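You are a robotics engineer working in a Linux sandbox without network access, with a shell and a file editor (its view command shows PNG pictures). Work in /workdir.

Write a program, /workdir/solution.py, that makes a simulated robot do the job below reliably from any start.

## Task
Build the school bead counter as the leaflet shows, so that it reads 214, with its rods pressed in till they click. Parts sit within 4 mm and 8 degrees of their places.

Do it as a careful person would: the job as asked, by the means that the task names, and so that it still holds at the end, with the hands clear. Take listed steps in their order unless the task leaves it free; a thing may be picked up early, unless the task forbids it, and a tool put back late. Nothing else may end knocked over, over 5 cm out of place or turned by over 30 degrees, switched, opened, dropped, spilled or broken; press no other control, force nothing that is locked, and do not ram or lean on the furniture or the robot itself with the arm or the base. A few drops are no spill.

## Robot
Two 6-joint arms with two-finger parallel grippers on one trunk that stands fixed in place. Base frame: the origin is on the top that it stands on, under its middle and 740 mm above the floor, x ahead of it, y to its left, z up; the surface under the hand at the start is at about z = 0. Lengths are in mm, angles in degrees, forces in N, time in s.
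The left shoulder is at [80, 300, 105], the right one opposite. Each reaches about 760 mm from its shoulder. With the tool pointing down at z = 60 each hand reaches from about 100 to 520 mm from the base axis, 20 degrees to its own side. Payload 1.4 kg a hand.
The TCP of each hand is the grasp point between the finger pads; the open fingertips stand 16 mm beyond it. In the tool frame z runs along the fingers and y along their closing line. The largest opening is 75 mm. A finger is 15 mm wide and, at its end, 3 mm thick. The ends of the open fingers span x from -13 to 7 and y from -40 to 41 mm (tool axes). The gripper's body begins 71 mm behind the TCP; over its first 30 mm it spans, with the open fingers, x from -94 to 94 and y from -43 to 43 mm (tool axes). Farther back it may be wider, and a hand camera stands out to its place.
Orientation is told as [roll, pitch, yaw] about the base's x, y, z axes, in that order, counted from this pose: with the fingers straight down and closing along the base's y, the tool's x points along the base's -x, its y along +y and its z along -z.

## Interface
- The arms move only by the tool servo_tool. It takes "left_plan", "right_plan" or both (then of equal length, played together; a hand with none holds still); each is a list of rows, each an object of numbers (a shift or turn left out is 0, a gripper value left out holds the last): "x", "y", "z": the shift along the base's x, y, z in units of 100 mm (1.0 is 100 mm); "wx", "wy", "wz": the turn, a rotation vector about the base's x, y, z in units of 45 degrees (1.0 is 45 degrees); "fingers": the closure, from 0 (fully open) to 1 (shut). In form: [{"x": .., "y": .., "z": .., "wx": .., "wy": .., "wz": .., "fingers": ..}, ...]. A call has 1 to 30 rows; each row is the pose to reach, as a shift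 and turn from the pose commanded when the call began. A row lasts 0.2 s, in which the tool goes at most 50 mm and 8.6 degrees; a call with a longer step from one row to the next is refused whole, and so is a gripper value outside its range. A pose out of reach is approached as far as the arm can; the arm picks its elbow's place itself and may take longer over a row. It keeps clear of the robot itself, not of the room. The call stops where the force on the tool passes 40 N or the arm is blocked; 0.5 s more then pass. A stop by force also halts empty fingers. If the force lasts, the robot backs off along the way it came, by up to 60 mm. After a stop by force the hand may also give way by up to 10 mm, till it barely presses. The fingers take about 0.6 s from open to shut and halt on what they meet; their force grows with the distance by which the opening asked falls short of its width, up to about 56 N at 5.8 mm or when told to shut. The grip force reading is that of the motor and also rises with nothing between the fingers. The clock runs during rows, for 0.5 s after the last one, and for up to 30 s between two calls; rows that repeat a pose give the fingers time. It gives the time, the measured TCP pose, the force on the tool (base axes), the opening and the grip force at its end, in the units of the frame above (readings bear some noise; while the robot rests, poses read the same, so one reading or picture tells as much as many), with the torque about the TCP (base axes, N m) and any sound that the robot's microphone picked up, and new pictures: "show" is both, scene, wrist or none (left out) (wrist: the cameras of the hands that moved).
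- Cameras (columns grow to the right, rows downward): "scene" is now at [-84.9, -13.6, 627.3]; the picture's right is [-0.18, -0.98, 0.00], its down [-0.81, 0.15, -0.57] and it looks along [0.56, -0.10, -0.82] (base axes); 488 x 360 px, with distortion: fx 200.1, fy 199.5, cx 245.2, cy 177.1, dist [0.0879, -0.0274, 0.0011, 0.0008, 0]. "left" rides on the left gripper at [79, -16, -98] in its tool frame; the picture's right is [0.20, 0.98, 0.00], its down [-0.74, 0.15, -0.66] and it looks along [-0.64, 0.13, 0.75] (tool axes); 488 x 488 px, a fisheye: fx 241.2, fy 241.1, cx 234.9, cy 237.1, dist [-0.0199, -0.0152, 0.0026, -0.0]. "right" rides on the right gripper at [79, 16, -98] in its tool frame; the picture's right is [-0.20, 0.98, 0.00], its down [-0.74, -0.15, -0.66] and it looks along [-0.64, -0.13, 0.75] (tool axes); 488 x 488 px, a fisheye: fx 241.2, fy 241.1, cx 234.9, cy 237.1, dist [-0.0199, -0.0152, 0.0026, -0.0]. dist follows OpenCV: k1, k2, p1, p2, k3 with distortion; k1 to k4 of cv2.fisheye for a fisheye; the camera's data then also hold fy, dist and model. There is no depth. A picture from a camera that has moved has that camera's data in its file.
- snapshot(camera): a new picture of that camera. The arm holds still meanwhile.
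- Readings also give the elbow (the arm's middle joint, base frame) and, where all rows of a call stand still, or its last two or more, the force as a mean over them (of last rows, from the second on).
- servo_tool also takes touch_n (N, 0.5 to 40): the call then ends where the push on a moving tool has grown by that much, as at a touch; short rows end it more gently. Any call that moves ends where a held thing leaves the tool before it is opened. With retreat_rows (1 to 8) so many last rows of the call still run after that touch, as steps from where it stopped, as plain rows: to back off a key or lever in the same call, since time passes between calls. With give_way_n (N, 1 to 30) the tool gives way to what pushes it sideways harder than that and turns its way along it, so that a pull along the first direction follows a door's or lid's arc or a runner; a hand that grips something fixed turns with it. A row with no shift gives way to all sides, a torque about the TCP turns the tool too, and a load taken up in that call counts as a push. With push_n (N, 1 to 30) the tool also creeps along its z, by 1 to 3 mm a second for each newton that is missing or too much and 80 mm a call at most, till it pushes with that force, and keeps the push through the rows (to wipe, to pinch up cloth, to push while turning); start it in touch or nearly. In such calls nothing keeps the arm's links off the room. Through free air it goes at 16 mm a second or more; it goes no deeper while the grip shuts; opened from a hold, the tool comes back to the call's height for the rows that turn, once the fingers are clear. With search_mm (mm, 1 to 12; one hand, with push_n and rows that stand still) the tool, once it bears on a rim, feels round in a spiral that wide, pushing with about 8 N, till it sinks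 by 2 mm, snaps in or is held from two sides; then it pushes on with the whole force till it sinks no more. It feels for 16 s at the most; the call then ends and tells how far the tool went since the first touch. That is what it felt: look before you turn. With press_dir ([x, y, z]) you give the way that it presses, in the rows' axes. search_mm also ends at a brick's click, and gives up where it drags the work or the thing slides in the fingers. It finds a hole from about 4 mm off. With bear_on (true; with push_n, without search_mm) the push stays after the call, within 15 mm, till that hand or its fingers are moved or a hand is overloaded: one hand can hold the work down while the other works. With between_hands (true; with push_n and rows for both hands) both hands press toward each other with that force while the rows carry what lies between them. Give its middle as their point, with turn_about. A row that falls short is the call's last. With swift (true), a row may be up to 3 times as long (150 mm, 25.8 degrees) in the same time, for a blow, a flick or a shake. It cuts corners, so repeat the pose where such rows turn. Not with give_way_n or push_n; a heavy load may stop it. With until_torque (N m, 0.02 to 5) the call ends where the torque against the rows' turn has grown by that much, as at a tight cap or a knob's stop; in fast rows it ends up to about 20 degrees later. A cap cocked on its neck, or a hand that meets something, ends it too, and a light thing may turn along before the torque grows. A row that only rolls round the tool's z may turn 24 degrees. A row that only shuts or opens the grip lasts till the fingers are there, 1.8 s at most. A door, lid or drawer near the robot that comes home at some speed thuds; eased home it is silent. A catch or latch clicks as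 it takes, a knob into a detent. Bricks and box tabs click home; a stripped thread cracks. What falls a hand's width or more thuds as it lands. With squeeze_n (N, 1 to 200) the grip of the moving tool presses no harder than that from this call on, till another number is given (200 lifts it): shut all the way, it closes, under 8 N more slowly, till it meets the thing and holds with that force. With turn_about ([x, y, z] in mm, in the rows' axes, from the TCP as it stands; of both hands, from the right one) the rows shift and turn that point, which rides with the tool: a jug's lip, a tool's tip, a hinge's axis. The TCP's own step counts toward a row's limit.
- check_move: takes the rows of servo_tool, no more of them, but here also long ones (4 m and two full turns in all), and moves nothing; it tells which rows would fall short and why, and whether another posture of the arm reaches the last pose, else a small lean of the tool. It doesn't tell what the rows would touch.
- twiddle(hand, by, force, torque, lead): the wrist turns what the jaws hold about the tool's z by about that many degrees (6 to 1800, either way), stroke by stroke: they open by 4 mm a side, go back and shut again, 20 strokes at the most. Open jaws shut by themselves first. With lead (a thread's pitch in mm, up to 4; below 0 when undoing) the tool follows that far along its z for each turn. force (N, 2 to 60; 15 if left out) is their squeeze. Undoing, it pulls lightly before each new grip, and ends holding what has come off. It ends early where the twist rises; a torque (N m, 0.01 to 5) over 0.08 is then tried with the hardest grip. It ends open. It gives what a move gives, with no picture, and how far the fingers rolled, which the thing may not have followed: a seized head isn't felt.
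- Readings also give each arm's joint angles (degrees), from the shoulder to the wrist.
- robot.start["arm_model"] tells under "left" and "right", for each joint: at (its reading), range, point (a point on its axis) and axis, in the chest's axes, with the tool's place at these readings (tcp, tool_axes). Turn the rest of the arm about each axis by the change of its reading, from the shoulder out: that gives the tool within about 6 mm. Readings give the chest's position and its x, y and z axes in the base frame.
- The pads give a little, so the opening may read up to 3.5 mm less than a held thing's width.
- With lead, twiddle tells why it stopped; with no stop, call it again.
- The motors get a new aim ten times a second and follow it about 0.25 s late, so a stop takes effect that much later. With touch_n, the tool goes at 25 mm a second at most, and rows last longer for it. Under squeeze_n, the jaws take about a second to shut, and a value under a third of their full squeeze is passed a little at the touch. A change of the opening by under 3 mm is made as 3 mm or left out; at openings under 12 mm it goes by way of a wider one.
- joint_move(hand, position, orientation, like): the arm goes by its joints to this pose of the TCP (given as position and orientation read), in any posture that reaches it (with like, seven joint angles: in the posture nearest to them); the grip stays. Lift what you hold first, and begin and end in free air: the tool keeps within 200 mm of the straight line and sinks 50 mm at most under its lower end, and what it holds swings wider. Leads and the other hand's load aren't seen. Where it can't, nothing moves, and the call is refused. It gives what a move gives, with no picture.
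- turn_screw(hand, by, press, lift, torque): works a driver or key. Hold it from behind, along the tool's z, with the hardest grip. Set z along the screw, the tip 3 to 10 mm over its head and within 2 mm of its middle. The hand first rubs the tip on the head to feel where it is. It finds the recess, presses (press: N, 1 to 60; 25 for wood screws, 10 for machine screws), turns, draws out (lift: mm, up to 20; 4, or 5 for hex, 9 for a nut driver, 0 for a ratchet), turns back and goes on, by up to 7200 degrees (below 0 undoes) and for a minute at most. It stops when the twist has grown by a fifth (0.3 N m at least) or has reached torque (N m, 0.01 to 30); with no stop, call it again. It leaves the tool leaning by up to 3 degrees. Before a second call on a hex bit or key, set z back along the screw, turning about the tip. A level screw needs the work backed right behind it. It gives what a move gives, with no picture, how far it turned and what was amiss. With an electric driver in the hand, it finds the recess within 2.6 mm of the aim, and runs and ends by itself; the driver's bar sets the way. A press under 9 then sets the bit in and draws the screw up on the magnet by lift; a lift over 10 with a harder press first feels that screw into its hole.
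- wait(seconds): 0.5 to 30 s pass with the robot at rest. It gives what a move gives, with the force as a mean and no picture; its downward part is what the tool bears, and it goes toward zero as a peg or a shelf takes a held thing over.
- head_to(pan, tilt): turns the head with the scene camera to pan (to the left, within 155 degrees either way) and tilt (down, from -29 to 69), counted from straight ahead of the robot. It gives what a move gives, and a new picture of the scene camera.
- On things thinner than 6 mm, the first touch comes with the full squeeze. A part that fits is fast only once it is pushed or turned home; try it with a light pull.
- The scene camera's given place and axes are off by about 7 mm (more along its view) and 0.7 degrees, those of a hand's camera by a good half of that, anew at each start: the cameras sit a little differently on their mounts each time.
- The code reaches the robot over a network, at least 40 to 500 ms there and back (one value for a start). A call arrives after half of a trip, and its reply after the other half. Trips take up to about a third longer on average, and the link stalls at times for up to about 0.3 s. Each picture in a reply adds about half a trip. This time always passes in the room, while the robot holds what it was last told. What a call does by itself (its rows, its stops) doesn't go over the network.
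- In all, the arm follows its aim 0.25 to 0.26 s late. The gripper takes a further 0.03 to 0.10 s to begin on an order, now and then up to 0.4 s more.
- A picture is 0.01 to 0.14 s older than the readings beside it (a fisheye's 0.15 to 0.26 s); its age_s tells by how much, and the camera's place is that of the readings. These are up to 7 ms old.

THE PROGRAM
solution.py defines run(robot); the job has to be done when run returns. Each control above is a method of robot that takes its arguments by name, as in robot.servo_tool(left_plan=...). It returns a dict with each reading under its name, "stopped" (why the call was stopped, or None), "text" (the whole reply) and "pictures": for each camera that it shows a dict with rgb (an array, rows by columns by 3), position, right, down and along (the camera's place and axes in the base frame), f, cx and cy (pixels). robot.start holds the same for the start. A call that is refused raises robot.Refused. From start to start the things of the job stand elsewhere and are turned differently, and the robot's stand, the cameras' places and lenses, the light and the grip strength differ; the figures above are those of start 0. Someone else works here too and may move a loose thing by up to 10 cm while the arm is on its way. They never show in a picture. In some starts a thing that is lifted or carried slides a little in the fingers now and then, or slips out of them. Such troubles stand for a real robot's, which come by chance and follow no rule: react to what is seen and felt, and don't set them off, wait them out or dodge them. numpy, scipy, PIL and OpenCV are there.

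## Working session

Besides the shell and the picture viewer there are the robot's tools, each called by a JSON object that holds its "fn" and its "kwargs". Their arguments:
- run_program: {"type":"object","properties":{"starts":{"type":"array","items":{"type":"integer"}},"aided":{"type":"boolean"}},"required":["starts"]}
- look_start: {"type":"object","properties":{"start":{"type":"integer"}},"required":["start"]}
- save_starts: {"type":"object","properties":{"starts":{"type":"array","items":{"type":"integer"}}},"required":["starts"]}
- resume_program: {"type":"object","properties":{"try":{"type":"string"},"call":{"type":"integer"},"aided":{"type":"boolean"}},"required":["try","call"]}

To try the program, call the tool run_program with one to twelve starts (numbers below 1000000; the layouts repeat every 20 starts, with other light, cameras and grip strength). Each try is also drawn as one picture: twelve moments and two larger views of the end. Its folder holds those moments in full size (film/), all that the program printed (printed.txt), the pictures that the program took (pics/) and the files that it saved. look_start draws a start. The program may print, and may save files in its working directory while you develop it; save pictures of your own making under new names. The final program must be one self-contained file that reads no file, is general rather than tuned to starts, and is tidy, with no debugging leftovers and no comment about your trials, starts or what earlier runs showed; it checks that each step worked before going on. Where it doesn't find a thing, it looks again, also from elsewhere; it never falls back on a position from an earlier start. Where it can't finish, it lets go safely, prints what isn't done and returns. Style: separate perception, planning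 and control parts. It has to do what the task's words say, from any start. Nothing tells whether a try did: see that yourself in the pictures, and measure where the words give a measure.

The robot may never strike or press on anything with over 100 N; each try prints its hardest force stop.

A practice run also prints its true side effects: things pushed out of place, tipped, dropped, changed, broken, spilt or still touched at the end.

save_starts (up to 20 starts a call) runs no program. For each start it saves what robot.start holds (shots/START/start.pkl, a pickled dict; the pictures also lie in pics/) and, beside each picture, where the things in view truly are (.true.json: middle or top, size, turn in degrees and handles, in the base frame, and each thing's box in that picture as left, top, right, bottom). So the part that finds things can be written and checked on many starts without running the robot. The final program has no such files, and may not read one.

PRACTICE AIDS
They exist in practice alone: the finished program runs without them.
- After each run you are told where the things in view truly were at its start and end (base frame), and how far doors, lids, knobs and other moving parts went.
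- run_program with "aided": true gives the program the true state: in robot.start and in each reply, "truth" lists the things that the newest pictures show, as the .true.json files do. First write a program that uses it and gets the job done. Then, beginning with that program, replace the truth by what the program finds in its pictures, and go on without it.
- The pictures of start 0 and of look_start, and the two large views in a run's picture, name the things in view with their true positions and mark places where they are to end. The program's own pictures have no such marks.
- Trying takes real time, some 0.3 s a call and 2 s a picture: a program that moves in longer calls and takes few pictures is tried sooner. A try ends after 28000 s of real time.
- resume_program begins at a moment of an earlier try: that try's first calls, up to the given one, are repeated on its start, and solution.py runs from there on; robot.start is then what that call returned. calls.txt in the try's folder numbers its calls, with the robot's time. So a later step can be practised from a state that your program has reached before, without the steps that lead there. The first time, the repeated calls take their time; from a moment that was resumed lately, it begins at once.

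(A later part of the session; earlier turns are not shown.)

{"fn": "run_program", "kwargs": {"starts": [6,9,12,14,15,16,17,18,19,23,27,20], "aided": true}}

```text
start 6: the program ran to its end; ended at 307 s after 180 calls; force stops 0; side effects: none; picture: runs/012_start6/film.png
truly, at the start (base frame, mm): bead counter base middle [231.0, -130.0, 15.0], turned 103.0 degrees; red bead middle [185.0, 148.0, 11.0], turned -90.0 degrees; red bead middle [185.0, 52.0, 11.0], turned -90.0 degrees; yellow bead middle [129.0, 237.0, 7.0], turned -131.0 degrees; green bead middle [241.0, 172.0, 11.0], turned -90.0 degrees; green bead middle [241.0, 124.0, 11.0], turned -90.0 degrees; green bead middle [241.0, 76.0, 11.0], turned -90.0 degrees; green bead middle [241.0, 28.0, 11.0], turned -90.0 degrees; blue top rail middle [188.0, -369.0, 13.0], turned -102.0 degrees; wooden counter rod middle [269.0, -330.0, 81.0], turned -102.0 degrees; wooden counter rod middle [258.0, -384.0, 81.0], turned -102.0 degrees; wooden counter rod middle [246.0, -437.0, 81.0], turned -102.0 degrees; teal t-shirt middle [277.0, 369.0, 37.0], its own corners (two of the hem, then the upper outer ends) [[277.0, 289.0, 2.0], [266.0, 363.0, 1.0], [371.0, 418.0, 1.0], [194.0, 315.0, 1.0]], the middle of its top edge [291.0, 453.0, 5.0], 19% lying open; white rod tray middle [219.0, -375.0, 15.0], turned -102.0 degrees; blue shorts middle [282.0, -659.0, 32.0], its own corners (two of the hem, then the upper outer ends) [[246.0, -698.0, 1.0], [362.0, -672.0, 1.0], [316.0, -624.0, 4.0], [284.0, -601.0, 1.0]], the middle of its top edge [311.0, -555.0, 20.0], 23% lying open; sealed plug carton middle [578.0, 475.0, 45.0], turned -84.0 degrees
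truly, at the end (base frame, mm): bead counter base middle [231.0, -130.0, 15.0], turned 103.0 degrees; red bead middle [243.0, -189.0, 50.0], turned -92.0 degrees; red bead middle [244.0, -189.0, 37.0], turned 141.0 degrees; yellow bead middle [113.0, 336.0, 7.0], turned -131.0 degrees; green bead middle [241.0, 172.0, 11.0], turned -90.0 degrees; green bead middle [241.0, 124.0, 11.0], turned -90.0 degrees; green bead middle [241.0, 76.0, 11.0], turned -90.0 degrees; green bead middle [241.0, 28.0, 11.0], turned -90.0 degrees; blue top rail middle [188.0, -368.0, 13.0], turned -102.0 degrees; wooden counter rod middle [218.0, -71.0, 85.0], turned -32.0 degrees; wooden counter rod middle [231.0, -130.0, 85.0], turned -32.0 degrees; wooden counter rod middle [243.0, -189.0, 85.0], turned -33.0 degrees; teal t-shirt middle [277.0, 369.0, 37.0], its own corners (two of the hem, then the upper outer ends) [[277.0, 289.0, 2.0], [266.0, 363.0, 1.0], [371.0, 418.0, 1.0], [194.0, 315.0, 1.0]], the middle of its top edge [291.0, 453.0, 5.0], 19% lying open; white rod tray middle [220.0, -375.0, 15.0], turned -102.0 degrees; blue shorts middle [282.0, -659.0, 32.0], its own corners (two of the hem, then the upper outer ends) [[246.0, -698.0, 1.0], [362.0, -672.0, 1.0], [316.0, -624.0, 4.0], [284.0, -601.0, 1.0]], the middle of its top edge [311.0, -555.0, 20.0], 23% lying open; sealed plug carton middle [578.0, 475.0, 45.0], turned -84.0 degrees
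[169] threading a yellow bead: the yellow bead lies otherwise than planned
[171] threading a yellow bead: there is no way to grip the yellow bead
[172] threading a yellow bead: there is no way to grip the yellow bead
[173] threading a yellow bead: there is no way to grip the yellow bead
[174] threading a yellow bead: there is no way to grip the yellow bead
[175] threading a yellow bead: there is no way to grip the yellow bead
[176] threading a yellow bead: there is no way to grip the yellow bead
[177] threading a yellow bead: there is no way to grip the yellow bead
[177] Not done: threading a yellow bead, and the steps after it.
calls 181 pics 38 cpu 77

start 9: the program ran to its end; ended at 534 s after 404 calls; force stops 0; side effects: none; picture: runs/012_start9/film.png
truly, at the start (base frame, mm): bead counter base middle [242.0, -103.0, 15.0], turned -36.0 degrees; red bead middle [120.0, 227.0, 7.0], turned 55.0 degrees; red bead middle [185.0, 102.0, 11.0], turned -90.0 degrees; yellow bead middle [185.0, 150.0, 11.0], turned -90.0 degrees; green bead middle [241.0, 222.0, 11.0], turned -90.0 degrees; green bead middle [248.0, 277.0, 7.0], turned 137.0 degrees; green bead middle [241.0, 126.0, 11.0], turned -90.0 degrees; green bead middle [241.0, 78.0, 11.0], turned -90.0 degrees; blue top rail middle [207.0, -334.0, 13.0], turned -77.0 degrees; wooden counter rod middle [263.0, -285.0, 81.0], turned -90.0 degrees; wooden counter rod middle [263.0, -340.0, 81.0], turned -90.0 degrees; wooden counter rod middle [263.0, -395.0, 81.0], turned -90.0 degrees; teal t-shirt middle [277.0, 419.0, 37.0], its own corners (two of the hem, then the upper outer ends) [[277.0, 339.0, 2.0], [266.0, 413.0, 1.0], [371.0, 468.0, 1.0], [194.0, 365.0, 1.0]],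 the middle of its top edge [291.0, 503.0, 5.0], 19% lying open; white rod tray middle [223.0, -340.0, 15.0], turned -90.0 degrees; bead counter leaflet middle [540.0, -88.0, 133.0], turned -88.0 degrees; white bead tray middle [213.0, 150.0, 7.0], turned -90.0 degrees
truly, at the end (base frame, mm): bead counter base middle [242.0, -103.0, 15.0], turned -36.0 degrees; red bead middle [193.0, -67.0, 50.0], turned 108.0 degrees; red bead middle [194.0, -67.0, 37.0], turned -112.0 degrees; yellow bead middle [242.0, -102.0, 37.0], turned -96.0 degrees; green bead middle [290.0, -137.0, 63.0], turned -96.0 degrees; green bead middle [290.0, -137.0, 76.0], turned 84.0 degrees; green bead middle [291.0, -137.0, 50.0], turned -81.0 degrees; green bead middle [291.0, -138.0, 37.0], turned -96.0 degrees; blue top rail middle [240.0, -101.0, 159.0], turned 145.0 degrees; wooden counter rod middle [193.0, -67.0, 85.0], turned -36.0 degrees; wooden counter rod middle [241.0, -102.0, 85.0], turned -21.0 degrees; wooden counter rod middle [290.0, -137.0, 85.0], turned -21.0 degrees; teal t-shirt middle [277.0, 419.0, 37.0], its own corners (two of the hem, then the upper outer ends) [[277.0, 339.0, 2.0], [266.0, 413.0, 1.0], [371.0, 468.0, 1.0], [194.0, 365.0, 1.0]], the middle of its top edge [291.0, 503.0, 5.0], 19% lying open; blue shorts middle [282.0, -609.0, 32.0], its own corners (two of the hem, then the upper outer ends) [[246.0, -648.0, 1.0], [362.0, -622.0, 1.0], [316.0, -574.0, 4.0], [284.0, -551.0, 1.0]], the middle of its top edge [311.0, -505.0, 20.0], 23% lying open; white rod tray middle [223.0, -340.0, 15.0], turned -90.0 degrees; sealed plug carton middle [578.0, 525.0, 45.0], turned -84.0 degrees
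[180] threading a yellow bead: the yellow bead or its seat has shifted
[401] The bead counter is built and reads 214.
calls 405 pics 85 cpu 78

start 12: the program ran to its end; ended at 526 s after 362 calls; force stops 0; side effects: none; picture: runs/012_start12/film.png
truly, at the start (base frame, mm): bead counter base middle [190.0, -168.0, 15.0], turned 22.0 degrees; red bead middle [235.0, 148.0, 11.0], turned -90.0 degrees; red bead middle [235.0, 52.0, 11.0], turned -90.0 degrees; yellow bead middle [303.0, 138.0, 11.0], turned 159.0 degrees; green bead middle [301.0, 234.0, 7.0], turned -57.0 degrees; green bead middle [178.0, 122.0, 7.0], turned -177.0 degrees; green bead middle [291.0, 76.0, 11.0], turned -90.0 degrees; green bead middle [291.0, 28.0, 11.0], turned -90.0 degrees; blue top rail middle [264.0, -370.0, 13.0], turned -88.0 degrees; wooden counter rod middle [317.0, -326.0, 81.0], turned -97.0 degrees; wooden counter rod middle [310.0, -380.0, 81.0], turned -97.0 degrees; wooden counter rod middle [303.0, -435.0, 81.0], turned -97.0 degrees; teal t-shirt middle [327.0, 369.0, 37.0], its own corners (two of the hem, then the upper outer ends) [[327.0, 289.0, 2.0], [316.0, 363.0, 1.0], [421.0, 418.0, 1.0], [244.0, 315.0, 1.0]], the middle of its top edge [341.0, 453.0, 5.0], 19% lying open; white rod tray middle [271.0, -375.0, 15.0], turned -97.0 degrees; bead counter leaflet middle [578.0, -145.0, 133.0], turned -101.0 degrees; white bead tray middle [263.0, 100.0, 7.0], turned -90.0 degrees
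truly, at the end (base frame, mm): bead counter base middle [190.0, -168.0, 15.0], turned 22.0 degrees; red bead middle [134.0, -191.0, 50.0], turned -67.0 degrees; red bead middle [134.0, -191.0, 37.0], turned -83.0 degrees; yellow bead middle [191.0, -168.0, 37.0], turned 77.0 degrees; green bead middle [245.0, -146.0, 76.0], turned 159.0 degrees; green bead middle [246.0, -146.0, 63.0], turned -143.0 degrees; green bead middle [246.0, -146.0, 50.0], turned -83.0 degrees; green bead middle [246.0, -146.0, 37.0], turned -98.0 degrees; blue top rail middle [188.0, -169.0, 159.0], turned -158.0 degrees; wooden counter rod middle [245.0, -146.0, 85.0], turned -53.0 degrees; wooden counter rod middle [190.0, -168.0, 85.0], turned -23.0 degrees; wooden counter rod middle [134.0, -191.0, 85.0], turned -23.0 degrees; teal t-shirt middle [327.0, 369.0, 37.0], its own corners (two of the hem, then the upper outer ends) [[327.0, 289.0, 2.0], [316.0, 363.0, 1.0], [421.0, 418.0, 1.0], [244.0, 315.0, 1.0]], the middle of its top edge [341.0, 453.0, 5.0], 19% lying open; white rod tray middle [271.0, -375.0, 15.0], turned -97.0 degrees; blue shorts middle [332.0, -659.0, 32.0], its own corners (two of the hem, then the upper outer ends) [[296.0, -698.0, 1.0], [412.0, -672.0, 1.0], [366.0, -624.0, 4.0], [334.0, -601.0, 1.0]], the middle of its top edge [361.0, -555.0, 20.0], 23% lying open; sealed plug carton middle [628.0, 475.0, 45.0], turned -84.0 degrees
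[177] threading a yellow bead: the yellow bead or its seat has shifted
[359] The bead counter is built and reads 214.
calls 363 pics 76 cpu 79

start 14: the program ran to its end; ended at 574 s after 387 calls; force stops 0; side effects: none; picture: runs/012_start14/film.png
truly, at the start (base frame, mm): bead counter base middle [282.0, -141.0, 15.0], turned -87.0 degrees; red bead middle [235.0, 148.0, 11.0], turned -90.0 degrees; red bead middle [235.0, 52.0, 11.0], turned -90.0 degrees; yellow bead middle [178.0, 176.0, 7.0], turned 161.0 degrees; green bead middle [291.0, 172.0, 11.0], turned -90.0 degrees; green bead middle [291.0, 124.0, 11.0], turned -90.0 degrees; green bead middle [291.0, 76.0, 11.0], turned -90.0 degrees; green bead middle [291.0, 28.0, 11.0], turned -90.0 degrees; blue top rail middle [244.0, -398.0, 13.0], turned -88.0 degrees; wooden counter rod middle [314.0, -340.0, 81.0], turned -88.0 degrees; wooden counter rod middle [316.0, -395.0, 81.0], turned -88.0 degrees; wooden counter rod middle [318.0, -450.0, 81.0], turned -88.0 degrees; teal t-shirt middle [327.0, 369.0, 37.0], its own corners (two of the hem, then the upper outer ends) [[327.0, 289.0, 2.0], [316.0, 363.0, 1.0], [421.0, 418.0, 1.0], [244.0, 315.0, 1.0]], the middle of its top edge [341.0, 453.0, 5.0], 19% lying open; white rod tray middle [276.0, -397.0, 15.0], turned -88.0 degrees; bead counter leaflet middle [617.0, -149.0, 133.0], turned -88.0 degrees; white bead tray middle [263.0, 100.0, 7.0], turned -90.0 degrees
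truly, at the end (base frame, mm): bead counter base middle [282.0, -141.0, 15.0], turned -87.0 degrees; red bead middle [278.0, -82.0, 50.0], turned -72.0 degrees; red bead middle [279.0, -81.0, 37.0], turned -87.0 degrees; yellow bead middle [282.0, -141.0, 37.0], turned 106.0 degrees; green bead middle [285.0, -202.0, 76.0], turned -133.0 degrees; green bead middle [286.0, -202.0, 63.0], turned -117.0 degrees; green bead middle [286.0, -201.0, 50.0], turned -118.0 degrees; green bead middle [286.0, -201.0, 37.0], turned -102.0 degrees; blue top rail middle [281.0, -142.0, 159.0], turned 94.0 degrees; wooden counter rod middle [278.0, -82.0, 85.0], turned 33.0 degrees; wooden counter rod middle [282.0, -141.0, 85.0], turned 19.0 degrees; wooden counter rod middle [286.0, -202.0, 85.0], turned -11.0 degrees; teal t-shirt middle [327.0, 369.0, 37.0], its own corners (two of the hem, then the upper outer ends) [[327.0, 289.0, 2.0], [316.0, 363.0, 1.0], [421.0, 418.0, 1.0], [244.0, 315.0, 1.0]], the middle of its top edge [341.0, 453.0, 5.0], 19% lying open; white rod tray middle [276.0, -396.0, 15.0], turned -88.0 degrees; blue shorts middle [332.0, -659.0, 32.0], its own corners (two of the hem, then the upper outer ends) [[296.0, -698.0, 1.0], [412.0, -672.0, 1.0], [366.0, -624.0, 4.0], [334.0, -601.0, 1.0]], the middle of its top edge [361.0, -555.0, 20.0], 23% lying open; sealed plug carton middle [628.0, 475.0, 45.0], turned -84.0 degrees
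[15] pressing in a rod: the rod tray isn't where it was
[24] pressing in a rod: the rod tray isn't where it was
[60] pressing in a rod: the rod tray isn't where it was
[73] pressing in a rod: the rod tray isn't where it was
[229] threading a yellow bead: the yellow bead or its seat has shifted
[385] The bead counter is built and reads 214.
calls 388 pics 92 cpu 120

start 15: the program ran to its end; ended at 467 s after 310 calls; force stops 0; side effects: none; picture: runs/012_start15/film.png
truly, at the start (base frame, mm): bead counter base middle [240.0, -86.0, 15.0], turned 173.0 degrees; red bead middle [187.0, 226.0, 7.0], turned 143.0 degrees; red bead middle [235.0, 52.0, 11.0], turned -90.0 degrees; yellow bead middle [168.0, 98.0, 7.0], turned 140.0 degrees; green bead middle [259.0, 239.0, 7.0], turned 99.0 degrees; green bead middle [291.0, 124.0, 11.0], turned -90.0 degrees; green bead middle [291.0, 76.0, 11.0], turned -90.0 degrees; green bead middle [291.0, 28.0, 11.0], turned -90.0 degrees; blue top rail middle [237.0, -399.0, 13.0], turned -85.0 degrees; wooden counter rod middle [304.0, -338.0, 81.0], turned -85.0 degrees; wooden counter rod middle [309.0, -393.0, 81.0], turned -85.0 degrees; wooden counter rod middle [314.0, -448.0, 81.0], turned -85.0 degrees; teal t-shirt middle [327.0, 369.0, 37.0], its own corners (two of the hem, then the upper outer ends) [[327.0, 289.0, 2.0], [316.0, 363.0, 1.0], [421.0, 418.0, 1.0], [244.0, 315.0, 1.0]], the middle of its top edge [341.0, 453.0, 5.0], 19% lying open; bead counter leaflet middle [560.0, -242.0, 133.0], turned -90.0 degrees; white rod tray middle [269.0, -396.0, 15.0], turned -85.0 degrees; white bead tray middle [263.0, 100.0, 7.0], turned -90.0 degrees
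truly, at the end (base frame, mm): bead counter base middle [240.0, -86.0, 15.0], turned 173.0 degrees; red bead middle [299.0, -93.0, 50.0], turned 90.0 degrees; red bead middle [300.0, -92.0, 37.0], turned -82.0 degrees; yellow bead middle [240.0, -86.0, 37.0], turned -169.0 degrees; green bead middle [180.0, -79.0, 76.0], turned 76.0 degrees; green bead middle [180.0, -79.0, 63.0], turned -52.0 degrees; green bead middle [181.0, -79.0, 50.0], turned -67.0 degrees; green bead middle [181.0, -79.0, 37.0], turned -67.0 degrees; blue top rail middle [238.0, -86.0, 159.0], turned -5.0 degrees; wooden counter rod middle [180.0, -79.0, 85.0], turned -6.0 degrees; wooden counter rod middle [240.0, -86.0, 85.0], turned -6.0 degrees; wooden counter rod middle [299.0, -92.0, 85.0], turned -22.0 degrees; teal t-shirt middle [327.0, 369.0, 37.0], its own corners (two of the hem, then the upper outer ends) [[327.0, 289.0, 2.0], [316.0, 363.0, 1.0], [421.0, 418.0, 1.0], [244.0, 315.0, 1.0]], the middle of its top edge [341.0, 453.0, 5.0], 19% lying open; white rod tray middle [269.0, -396.0, 15.0], turned -85.0 degrees; blue shorts middle [332.0, -659.0, 32.0], its own corners (two of the hem, then the upper outer ends) [[296.0, -698.0, 1.0], [412.0, -672.0, 1.0], [366.0, -624.0, 4.0], [334.0, -601.0, 1.0]], the middle of its top edge [361.0, -555.0, 20.0], 23% lying open; bead counter leaflet middle [560.0, -242.0, 133.0], turned -90.0 degrees
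[307] The bead counter is built and reads 214.
calls 311 pics 70 cpu 75

start 16: the program ran to its end; ended at 610 s after 377 calls; force stops 0; side effects: none; picture: runs/012_start16/film.png
truly, at the start (base frame, mm): bead counter base middle [246.0, -85.0, 15.0], turned -32.0 degrees; red bead middle [121.0, 163.0, 7.0], turned 12.0 degrees; red bead middle [185.0, 102.0, 11.0], turned -90.0 degrees; yellow bead middle [185.0, 150.0, 11.0], turned -90.0 degrees; green bead middle [151.0, 287.0, 7.0], turned -170.0 degrees; green bead middle [241.0, 174.0, 11.0], turned -90.0 degrees; green bead middle [241.0, 126.0, 11.0], turned -90.0 degrees; green bead middle [241.0, 78.0, 11.0], turned -90.0 degrees; blue top rail middle [186.0, -348.0, 13.0], turned -90.0 degrees; wooden counter rod middle [258.0, -293.0, 81.0], turned -90.0 degrees; wooden counter rod middle [258.0, -348.0, 81.0], turned -90.0 degrees; wooden counter rod middle [258.0, -403.0, 81.0], turned -90.0 degrees; bead counter leaflet middle [521.0, -187.0, 133.0], turned -78.0 degrees; teal t-shirt middle [277.0, 419.0, 37.0], its own corners (two of the hem, then the upper outer ends) [[277.0, 339.0, 2.0], [266.0, 413.0, 1.0], [371.0, 468.0, 1.0], [194.0, 365.0, 1.0]], the middle of its top edge [291.0, 503.0, 5.0], 19% lying open; white rod tray middle [218.0, -348.0, 15.0], turned -90.0 degrees; white bead tray middle [213.0, 150.0, 7.0], turned -90.0 degrees
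truly, at the end (base frame, mm): bead counter base middle [246.0, -85.0, 15.0], turned -32.0 degrees; red bead middle [195.0, -53.0, 50.0], turned -92.0 degrees; yellow bead middle [246.0, -85.0, 37.0], turned -76.0 degrees; green bead middle [151.0, 287.0, 7.0], turned -170.0 degrees; green bead middle [297.0, -116.0, 63.0], turned -91.0 degrees; green bead middle [297.0, -117.0, 50.0], turned -105.0 degrees; blue top rail middle [186.0, -347.0, 13.0], turned -90.0 degrees; wooden counter rod middle [195.0, -53.0, 85.0], turned -32.0 degrees; wooden counter rod middle [245.0, -85.0, 85.0], turned -32.0 degrees; wooden counter rod middle [297.0, -116.0, 85.0], turned -16.0 degrees; teal t-shirt middle [277.0, 419.0, 37.0], its own corners (two of the hem, then the upper outer ends) [[277.0, 339.0, 2.0], [266.0, 413.0, 1.0], [371.0, 468.0, 1.0], [194.0, 365.0, 1.0]], the middle of its top edge [291.0, 503.0, 5.0], 19% lying open; blue shorts middle [282.0, -609.0, 32.0], its own corners (two of the hem, then the upper outer ends) [[246.0, -648.0, 1.0], [362.0, -622.0, 1.0], [316.0, -574.0, 4.0], [284.0, -551.0, 1.0]], the middle of its top edge [311.0, -505.0, 20.0], 23% lying open; white rod tray middle [218.0, -347.0, 15.0], turned -90.0 degrees; sealed plug carton middle [578.0, 525.0, 45.0], turned -84.0 degrees; white bead tray middle [214.0, 150.0, 7.0], turned -90.0 degrees; bead counter leaflet middle [521.0, -187.0, 133.0], turned -78.0 degrees
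[313] threading a green bead: there is no way to grip the green bead
[322] threading a green bead: there is no way to grip the green bead
[331] threading a green bead: there is no way to grip the green bead
[340] threading a green bead: there is no way to grip the green bead
[349] threading a green bead: there is no way to grip the green bead
[358] threading a green bead: there is no way to grip the green bead
[367] threading a green bead: there is no way to grip the green bead
[376] threading a green bead: there is no way to grip the green bead
[376] Not done: threading a green bead, and the steps after it.
calls 378 pics 70 cpu 112

start 17: the program ran to its end; ended at 451 s after 320 calls; force stops 0; side effects: none; picture: runs/012_start17/film.png
truly, at the start (base frame, mm): bead counter base middle [244.0, -149.0, 15.0], turned 29.0 degrees; red bead middle [235.0, 148.0, 11.0], turned -90.0 degrees; red bead middle [235.0, 52.0, 11.0], turned -90.0 degrees; yellow bead middle [235.0, 100.0, 11.0], turned -90.0 degrees; green bead middle [166.0, 131.0, 7.0], turned -166.0 degrees; green bead middle [307.0, 236.0, 7.0], turned 88.0 degrees; green bead middle [291.0, 76.0, 11.0], turned -90.0 degrees; green bead middle [291.0, 28.0, 11.0], turned -90.0 degrees; blue top rail middle [238.0, -373.0, 13.0], turned -94.0 degrees; wooden counter rod middle [313.0, -323.0, 81.0], turned -94.0 degrees; wooden counter rod middle [310.0, -378.0, 81.0], turned -94.0 degrees; wooden counter rod middle [306.0, -433.0, 81.0], turned -94.0 degrees; teal t-shirt middle [327.0, 369.0, 37.0], its own corners (two of the hem, then the upper outer ends) [[327.0, 289.0, 2.0], [316.0, 363.0, 1.0], [421.0, 418.0, 1.0], [244.0, 315.0, 1.0]], the middle of its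 top edge [341.0, 453.0, 5.0], 19% lying open; white rod tray middle [270.0, -375.0, 15.0], turned -94.0 degrees; bead counter leaflet middle [614.0, -143.0, 133.0], turned -91.0 degrees; white bead tray middle [263.0, 100.0, 7.0], turned -90.0 degrees
truly, at the end (base frame, mm): bead counter base middle [244.0, -149.0, 15.0], turned 29.0 degrees; red bead middle [192.0, -179.0, 50.0], turned -92.0 degrees; red bead middle [191.0, -178.0, 37.0], turned -91.0 degrees; yellow bead middle [243.0, -150.0, 37.0], turned -76.0 degrees; green bead middle [296.0, -121.0, 63.0], turned -153.0 degrees; green bead middle [296.0, -121.0, 76.0], turned 27.0 degrees; green bead middle [296.0, -120.0, 50.0], turned -91.0 degrees; green bead middle [296.0, -120.0, 37.0], turned -121.0 degrees; blue top rail middle [242.0, -151.0, 159.0], turned 29.0 degrees; wooden counter rod middle [295.0, -121.0, 85.0], turned -61.0 degrees; wooden counter rod middle [243.0, -150.0, 85.0], turned -31.0 degrees; wooden counter rod middle [191.0, -179.0, 85.0], turned -16.0 degrees; teal t-shirt middle [327.0, 369.0, 37.0], its own corners (two of the hem, then the upper outer ends) [[327.0, 289.0, 2.0], [316.0, 363.0, 1.0], [421.0, 418.0, 1.0], [244.0, 315.0, 1.0]], the middle of its top edge [341.0, 453.0, 5.0], 19% lying open; white rod tray middle [270.0, -375.0, 15.0], turned -94.0 degrees; blue shorts middle [332.0, -659.0, 32.0], its own corners (two of the hem, then the upper outer ends) [[296.0, -698.0, 1.0], [412.0, -672.0, 1.0], [366.0, -624.0, 4.0], [334.0, -601.0, 1.0]], the middle of its top edge [361.0, -555.0, 20.0], 23% lying open; sealed plug carton middle [628.0, 475.0, 45.0], turned -84.0 degrees
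[318] The bead counter is built and reads 214.
calls 321 pics 73 cpu 79

start 18: the program ran to its end; ended at 511 s after 352 calls; force stops 0; side effects: none; picture: runs/012_start18/film.png
truly, at the start (base frame, mm): bead counter base middle [236.0, -130.0, 15.0], turned -36.0 degrees; red bead middle [237.0, 183.0, 11.0], turned 24.0 degrees; red bead middle [235.0, 52.0, 11.0], turned -90.0 degrees; yellow bead middle [171.0, 187.0, 7.0], turned 110.0 degrees; green bead middle [291.0, 172.0, 11.0], turned -90.0 degrees; green bead middle [291.0, 124.0, 11.0], turned -90.0 degrees; green bead middle [291.0, 76.0, 11.0], turned -90.0 degrees; green bead middle [291.0, 28.0, 11.0], turned -90.0 degrees; blue top rail middle [243.0, -405.0, 13.0], turned -82.0 degrees; wooden counter rod middle [307.0, -341.0, 81.0], turned -82.0 degrees; wooden counter rod middle [314.0, -396.0, 81.0], turned -82.0 degrees; wooden counter rod middle [322.0, -450.0, 81.0], turned -82.0 degrees; teal t-shirt middle [327.0, 369.0, 37.0], its own corners (two of the hem, then the upper outer ends) [[327.0, 289.0, 2.0], [316.0, 363.0, 1.0], [421.0, 418.0, 1.0], [244.0, 315.0, 1.0]], the middle of its top edge [341.0, 453.0, 5.0], 19% lying open; white rod tray middle [275.0, -401.0, 15.0], turned -82.0 degrees; bead counter leaflet middle [560.0, -154.0, 133.0], turned -101.0 degrees; white bead tray middle [263.0, 100.0, 7.0], turned -90.0 degrees
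truly, at the end (base frame, mm): bead counter base middle [236.0, -130.0, 15.0], turned -36.0 degrees; red bead middle [187.0, -95.0, 50.0], turned -12.0 degrees; red bead middle [187.0, -95.0, 37.0], turned -80.0 degrees; yellow bead middle [236.0, -130.0, 37.0], turned 43.0 degrees; green bead middle [285.0, -164.0, 76.0], turned -111.0 degrees; green bead middle [284.0, -165.0, 37.0], turned -111.0 degrees; blue top rail middle [234.0, -129.0, 159.0], turned -35.0 degrees; wooden counter rod middle [187.0, -94.0, 85.0], turned -21.0 degrees; wooden counter rod middle [235.0, -129.0, 85.0], turned -21.0 degrees; wooden counter rod middle [284.0, -164.0, 85.0], turned -36.0 degrees; teal t-shirt middle [327.0, 369.0, 37.0], its own corners (two of the hem, then the upper outer ends) [[327.0, 289.0, 2.0], [316.0, 363.0, 1.0], [421.0, 418.0, 1.0], [244.0, 315.0, 1.0]], the middle of its top edge [341.0, 453.0, 5.0], 19% lying open; white rod tray middle [275.0, -401.0, 15.0], turned -82.0 degrees; blue shorts middle [332.0, -659.0, 32.0], its own corners (two of the hem, then the upper outer ends) [[296.0, -698.0, 1.0], [412.0, -672.0, 1.0], [366.0, -624.0, 4.0], [334.0, -601.0, 1.0]], the middle of its top edge [361.0, -555.0, 20.0], 23% lying open; sealed plug carton middle [628.0, 475.0, 45.0], turned -84.0 degrees; white bead tray middle [264.0, 99.0, 7.0], turned -90.0 degrees
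[350] The bead counter is built and reads 214.
calls 353 pics 70 cpu 73

start 19: the program ran to its end; ended at 488 s after 372 calls; force stops 0; side effects: none; picture: runs/012_start19/film.png
truly, at the start (base frame, mm): bead counter base middle [190.0, -97.0, 15.0], turned -136.0 degrees; red bead middle [120.0, 193.0, 7.0], turned 124.0 degrees; red bead middle [185.0, 102.0, 11.0], turned -90.0 degrees; yellow bead middle [185.0, 150.0, 11.0], turned -90.0 degrees; green bead middle [243.0, 235.0, 11.0], turned -177.0 degrees; green bead middle [168.0, 283.0, 7.0], turned 100.0 degrees; green bead middle [241.0, 126.0, 11.0], turned -90.0 degrees; green bead middle [241.0, 78.0, 11.0], turned -90.0 degrees; blue top rail middle [191.0, -340.0, 13.0], turned -90.0 degrees; wooden counter rod middle [263.0, -285.0, 81.0], turned -90.0 degrees; wooden counter rod middle [263.0, -340.0, 81.0], turned -90.0 degrees; wooden counter rod middle [263.0, -395.0, 81.0], turned -90.0 degrees; teal t-shirt middle [277.0, 419.0, 37.0], its own corners (two of the hem, then the upper outer ends) [[277.0, 339.0, 2.0], [266.0, 413.0, 1.0], [371.0, 468.0, 1.0], [194.0, 365.0, 1.0]], the middle of its top edge [291.0, 503.0, 5.0], 19% lying open; white rod tray middle [223.0, -340.0, 15.0], turned -90.0 degrees; white bead tray middle [213.0, 150.0, 7.0], turned -90.0 degrees; bead counter leaflet middle [553.0, -82.0, 133.0], turned -90.0 degrees
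truly, at the end (base frame, mm): bead counter base middle [190.0, -97.0, 15.0], turned -136.0 degrees; red bead middle [233.0, -54.0, 50.0], turned 50.0 degrees; red bead middle [233.0, -55.0, 37.0], turned -106.0 degrees; yellow bead middle [191.0, -97.0, 37.0], turned -61.0 degrees; green bead middle [147.0, -139.0, 63.0], turned 136.0 degrees; green bead middle [168.0, 283.0, 7.0], turned 100.0 degrees; green bead middle [147.0, -138.0, 50.0], turned -61.0 degrees; green bead middle [147.0, -138.0, 37.0], turned -76.0 degrees; blue top rail middle [191.0, -340.0, 13.0], turned -90.0 degrees; wooden counter rod middle [233.0, -54.0, 85.0], turned -31.0 degrees; wooden counter rod middle [191.0, -97.0, 85.0], turned -15.0 degrees; wooden counter rod middle [147.0, -139.0, 85.0], turned 0.0 degrees; teal t-shirt middle [277.0, 419.0, 37.0], its own corners (two of the hem, then the upper outer ends) [[277.0, 339.0, 2.0], [266.0, 413.0, 1.0], [371.0, 468.0, 1.0], [194.0, 365.0, 1.0]], the middle of its top edge [291.0, 503.0, 5.0], 19% lying open; blue shorts middle [282.0, -609.0, 32.0], its own corners (two of the hem, then the upper outer ends) [[246.0, -648.0, 1.0], [362.0, -622.0, 1.0], [316.0, -574.0, 4.0], [284.0, -551.0, 1.0]], the middle of its top edge [311.0, -505.0, 20.0], 23% lying open; white rod tray middle [223.0, -340.0, 15.0], turned -90.0 degrees; sealed plug carton middle [578.0, 525.0, 45.0], turned -84.0 degrees
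[308] threading a green bead: there is no way to grip the green bead
[317] threading a green bead: there is no way to grip the green bead
[326] threading a green bead: there is no way to grip the green bead
[335] threading a green bead: there is no way to grip the green bead
[344] threading a green bead: there is no way to grip the green bead
[353] threading a green bead: there is no way to grip the green bead
[362] threading a green bead: there is no way to grip the green bead
[371] threading a green bead: there is no way to grip the green bead
[371] Not done: threading a green bead, and the steps after it.
calls 373 pics 59 cpu 99

start 23: the program ran to its end; ended at 261 s after 231 calls; force stops 0; side effects: none; picture: runs/012_start23/film.png
truly, at the start (base frame, mm): bead counter base middle [234.0, -47.0, 15.0], turned 178.0 degrees; red bead middle [117.0, 221.0, 7.0], turned 39.0 degrees; red bead middle [185.0, 152.0, 11.0], turned -90.0 degrees; yellow bead middle [185.0, 200.0, 11.0], turned -90.0 degrees; green bead middle [194.0, 332.0, 7.0], turned 145.0 degrees; green bead middle [183.0, 261.0, 11.0], turned -167.0 degrees; green bead middle [241.0, 176.0, 11.0], turned -90.0 degrees; green bead middle [241.0, 128.0, 11.0], turned -90.0 degrees; blue top rail middle [194.0, -264.0, 13.0], turned 73.0 degrees; wooden counter rod middle [260.0, -224.0, 81.0], turned -86.0 degrees; wooden counter rod middle [264.0, -279.0, 81.0], turned -86.0 degrees; wooden counter rod middle [268.0, -334.0, 81.0], turned -86.0 degrees; white rod tray middle [224.0, -282.0, 15.0], turned -86.0 degrees; teal t-shirt middle [277.0, 469.0, 37.0], its own corners (two of the hem, then the upper outer ends) [[277.0, 389.0, 2.0], [266.0, 463.0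, 1.0], [371.0, 518.0, 1.0], [194.0, 415.0, 1.0]], the middle of its top edge [291.0, 553.0, 5.0], 19% lying open; bead counter leaflet middle [519.0, 90.0, 133.0], turned -83.0 degrees; white bead tray middle [213.0, 200.0, 7.0], turned -90.0 degrees
truly, at the end (base frame, mm): bead counter base middle [234.0, -47.0, 15.0], turned 178.0 degrees; red bead middle [117.0, 221.0, 7.0], turned 39.0 degrees; red bead middle [293.0, -48.0, 37.0], turned -108.0 degrees; yellow bead middle [185.0, 200.0, 11.0], turned -90.0 degrees; green bead middle [194.0, 332.0, 7.0], turned 145.0 degrees; green bead middle [183.0, 261.0, 11.0], turned -167.0 degrees; green bead middle [241.0, 176.0, 11.0], turned -90.0 degrees; green bead middle [241.0, 128.0, 11.0], turned -90.0 degrees; blue top rail middle [194.0, -264.0, 13.0], turned 73.0 degrees; wooden counter rod middle [174.0, -45.0, 85.0], turned -33.0 degrees; wooden counter rod middle [234.0, -47.0, 85.0], turned -32.0 degrees; wooden counter rod middle [293.0, -48.0, 85.0], turned -32.0 degrees; teal t-shirt middle [277.0, 469.0, 37.0], its own corners (two of the hem, then the upper outer ends) [[277.0, 389.0, 2.0], [266.0, 463.0, 1.0], [371.0, 518.0, 1.0], [194.0, 415.0, 1.0]], the middle of its top edge [291.0, 553.0, 5.0], 19% lying open; blue shorts middle [282.0, -559.0, 32.0], its own corners (two of the hem, then the upper outer ends) [[246.0, -598.0, 1.0], [362.0, -572.0, 1.0], [316.0, -524.0, 4.0], [284.0, -501.0, 1.0]], the middle of its top edge [311.0, -455.0, 20.0], 23% lying open; white rod tray middle [225.0, -282.0, 15.0], turned -86.0 degrees; white bead tray middle [213.0, 200.0, 7.0], turned -90.0 degrees
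[137] threading a red bead: there is no way to grip the red bead
[150] threading a red bead: there is no way to grip the red bead
[163] threading a red bead: there is no way to grip the red bead
[176] threading a red bead: there is no way to grip the red bead
[189] threading a red bead: there is no way to grip the red bead
[202] threading a red bead: there is no way to grip the red bead
[215] threading a red bead: there is no way to grip the red bead
[228] threading a red bead: there is no way to grip the red bead
[228] Not done: threading a red bead, and the steps after it.
calls 232 pics 30 cpu 81

start 27: the program ran to its end; ended at 616 s after 366 calls; force stops 0; side effects: none; picture: runs/012_start27/film.png
truly, at the start (base frame, mm): bead counter base middle [267.0, -155.0, 15.0], turned 138.0 degrees; red bead middle [178.0, 106.0, 7.0], turned 12.0 degrees; red bead middle [235.0, 52.0, 11.0], turned -90.0 degrees; yellow bead middle [235.0, 100.0, 11.0], turned -90.0 degrees; green bead middle [222.0, 228.0, 7.0], turned 172.0 degrees; green bead middle [281.0, 226.0, 7.0], turned 125.0 degrees; green bead middle [291.0, 76.0, 11.0], turned -90.0 degrees; green bead middle [291.0, 28.0, 11.0], turned -90.0 degrees; blue top rail middle [268.0, -383.0, 13.0], turned 89.0 degrees; wooden counter rod middle [309.0, -338.0, 81.0], turned -93.0 degrees; wooden counter rod middle [306.0, -393.0, 81.0], turned -93.0 degrees; wooden counter rod middle [303.0, -448.0, 81.0], turned -93.0 degrees; teal t-shirt middle [327.0, 369.0, 37.0], its own corners (two of the hem, then the upper outer ends) [[327.0, 289.0, 2.0], [316.0, 363.0, 1.0], [421.0, 418.0, 1.0], [244.0, 315.0, 1.0]], the middle of its top edge [341.0, 453.0, 5.0], 19% lying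 open; bead counter leaflet middle [562.0, -210.0, 133.0], turned -75.0 degrees; white rod tray middle [266.0, -391.0, 15.0], turned -93.0 degrees; white bead tray middle [263.0, 100.0, 7.0], turned -90.0 degrees
truly, at the end (base frame, mm): bead counter base middle [268.0, -154.0, 15.0], turned 138.0 degrees; red bead middle [313.0, -195.0, 50.0], turned -151.0 degrees; red bead middle [313.0, -195.0, 37.0], turned -121.0 degrees; yellow bead middle [269.0, -154.0, 37.0], turned -107.0 degrees; green bead middle [224.0, -114.0, 63.0], turned 130.0 degrees; green bead middle [224.0, -114.0, 76.0], turned 82.0 degrees; green bead middle [224.0, -114.0, 50.0], turned -79.0 degrees; green bead middle [224.0, -114.0, 37.0], turned -87.0 degrees; blue top rail middle [268.0, -156.0, 159.0], turned -43.0 degrees; wooden counter rod middle [224.0, -114.0, 85.0], turned -43.0 degrees; wooden counter rod middle [269.0, -155.0, 85.0], turned -41.0 degrees; wooden counter rod middle [312.0, -195.0, 85.0], turned -43.0 degrees; teal t-shirt middle [327.0, 369.0, 37.0], its own corners (two of the hem, then the upper outer ends) [[327.0, 289.0, 2.0], [316.0, 363.0, 1.0], [421.0, 418.0, 1.0], [244.0, 315.0, 1.0]], the middle of its top edge [341.0, 453.0, 5.0], 19% lying open; white rod tray middle [266.0, -391.0, 15.0], turned -93.0 degrees; blue shorts middle [332.0, -659.0, 32.0], its own corners (two of the hem, then the upper outer ends) [[296.0, -698.0, 1.0], [412.0, -672.0, 1.0], [366.0, -624.0, 4.0], [334.0, -601.0, 1.0]], the middle of its top edge [361.0, -555.0, 20.0], 23% lying open; sealed plug carton middle [628.0, 475.0, 45.0], turned -84.0 degrees
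[326] setting the rail on: the rail doesn't sit on all three rods
[363] The bead counter is built and reads 214.
calls 367 pics 81 cpu 88

start 20: the program ran to its end; ended at 648 s after 421 calls; force stops 0; side effects: none; picture: runs/012_start20/film.png
truly, at the start (base frame, mm): bead counter base middle [239.0, -201.0, 15.0], turned -23.0 degrees; red bead middle [119.0, 154.0, 7.0], turned -70.0 degrees; red bead middle [185.0, 2.0, 11.0], turned -90.0 degrees; yellow bead middle [200.0, 182.0, 7.0], turned 8.0 degrees; green bead middle [257.0, 179.0, 7.0], turned -72.0 degrees; green bead middle [176.0, 101.0, 11.0], turned 90.0 degrees; green bead middle [241.0, 26.0, 11.0], turned -90.0 degrees; green bead middle [241.0, -22.0, 11.0], turned -90.0 degrees; blue top rail middle [188.0, -428.0, 13.0], turned -88.0 degrees; wooden counter rod middle [258.0, -370.0, 81.0], turned -88.0 degrees; wooden counter rod middle [260.0, -425.0, 81.0], turned -88.0 degrees; wooden counter rod middle [262.0, -480.0, 81.0], turned -88.0 degrees; blue shorts middle [282.0, -709.0, 32.0], its own corners (two of the hem, then the upper outer ends) [[246.0, -748.0, 1.0], [362.0, -722.0, 1.0], [316.0, -674.0, 4.0], [284.0, -651.0, 1.0]], the middle of its top edge [311.0, -605.0, 20.0], 23% lying open; teal t-shirt middle [277.0, 320.0, 36.0], its own corners (two of the hem, then the upper outer ends) [[277.0, 239.0, 2.0], [266.0, 313.0, 1.0], [371.0, 368.0, 1.0], [194.0, 265.0, 1.0]], the middle of its top edge [291.0, 403.0, 5.0], 19% lying open; white rod tray middle [220.0, -427.0, 15.0], turned -88.0 degrees; sealed plug carton middle [578.0, 425.0, 45.0], turned -84.0 degrees
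truly, at the end (base frame, mm): bead counter base middle [239.0, -201.0, 15.0], turned -23.0 degrees; red bead middle [183.0, -179.0, 50.0], turned 177.0 degrees; red bead middle [184.0, -178.0, 37.0], turned -83.0 degrees; yellow bead middle [239.0, -202.0, 37.0], turned -60.0 degrees; green bead middle [293.0, -224.0, 50.0], turned -98.0 degrees; green bead middle [294.0, -225.0, 37.0], turned -113.0 degrees; blue top rail middle [236.0, -200.0, 159.0], turned -23.0 degrees; wooden counter rod middle [182.0, -178.0, 85.0], turned -22.0 degrees; wooden counter rod middle [238.0, -201.0, 85.0], turned -37.0 degrees; wooden counter rod middle [293.0, -224.0, 85.0], turned -23.0 degrees; white rod tray middle [222.0, -426.0, 15.0], turned -87.0 degrees; teal t-shirt middle [277.0, 320.0, 36.0], its own corners (two of the hem, then the upper outer ends) [[277.0, 239.0, 2.0], [266.0, 313.0, 1.0], [371.0, 368.0, 1.0], [194.0, 265.0, 1.0]], the middle of its top edge [291.0, 403.0, 5.0], 19% lying open; blue shorts middle [282.0, -709.0, 32.0], its own corners (two of the hem, then the upper outer ends) [[246.0, -748.0, 1.0], [362.0, -722.0, 1.0], [316.0, -674.0, 4.0], [284.0, -651.0, 1.0]], the middle of its top edge [311.0, -605.0, 20.0], 23% lying open; sealed plug carton middle [578.0, 425.0, 45.0], turned -84.0 degrees
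[419] The bead counter is built and reads 214.
calls 422 pics 91 cpu 100
```

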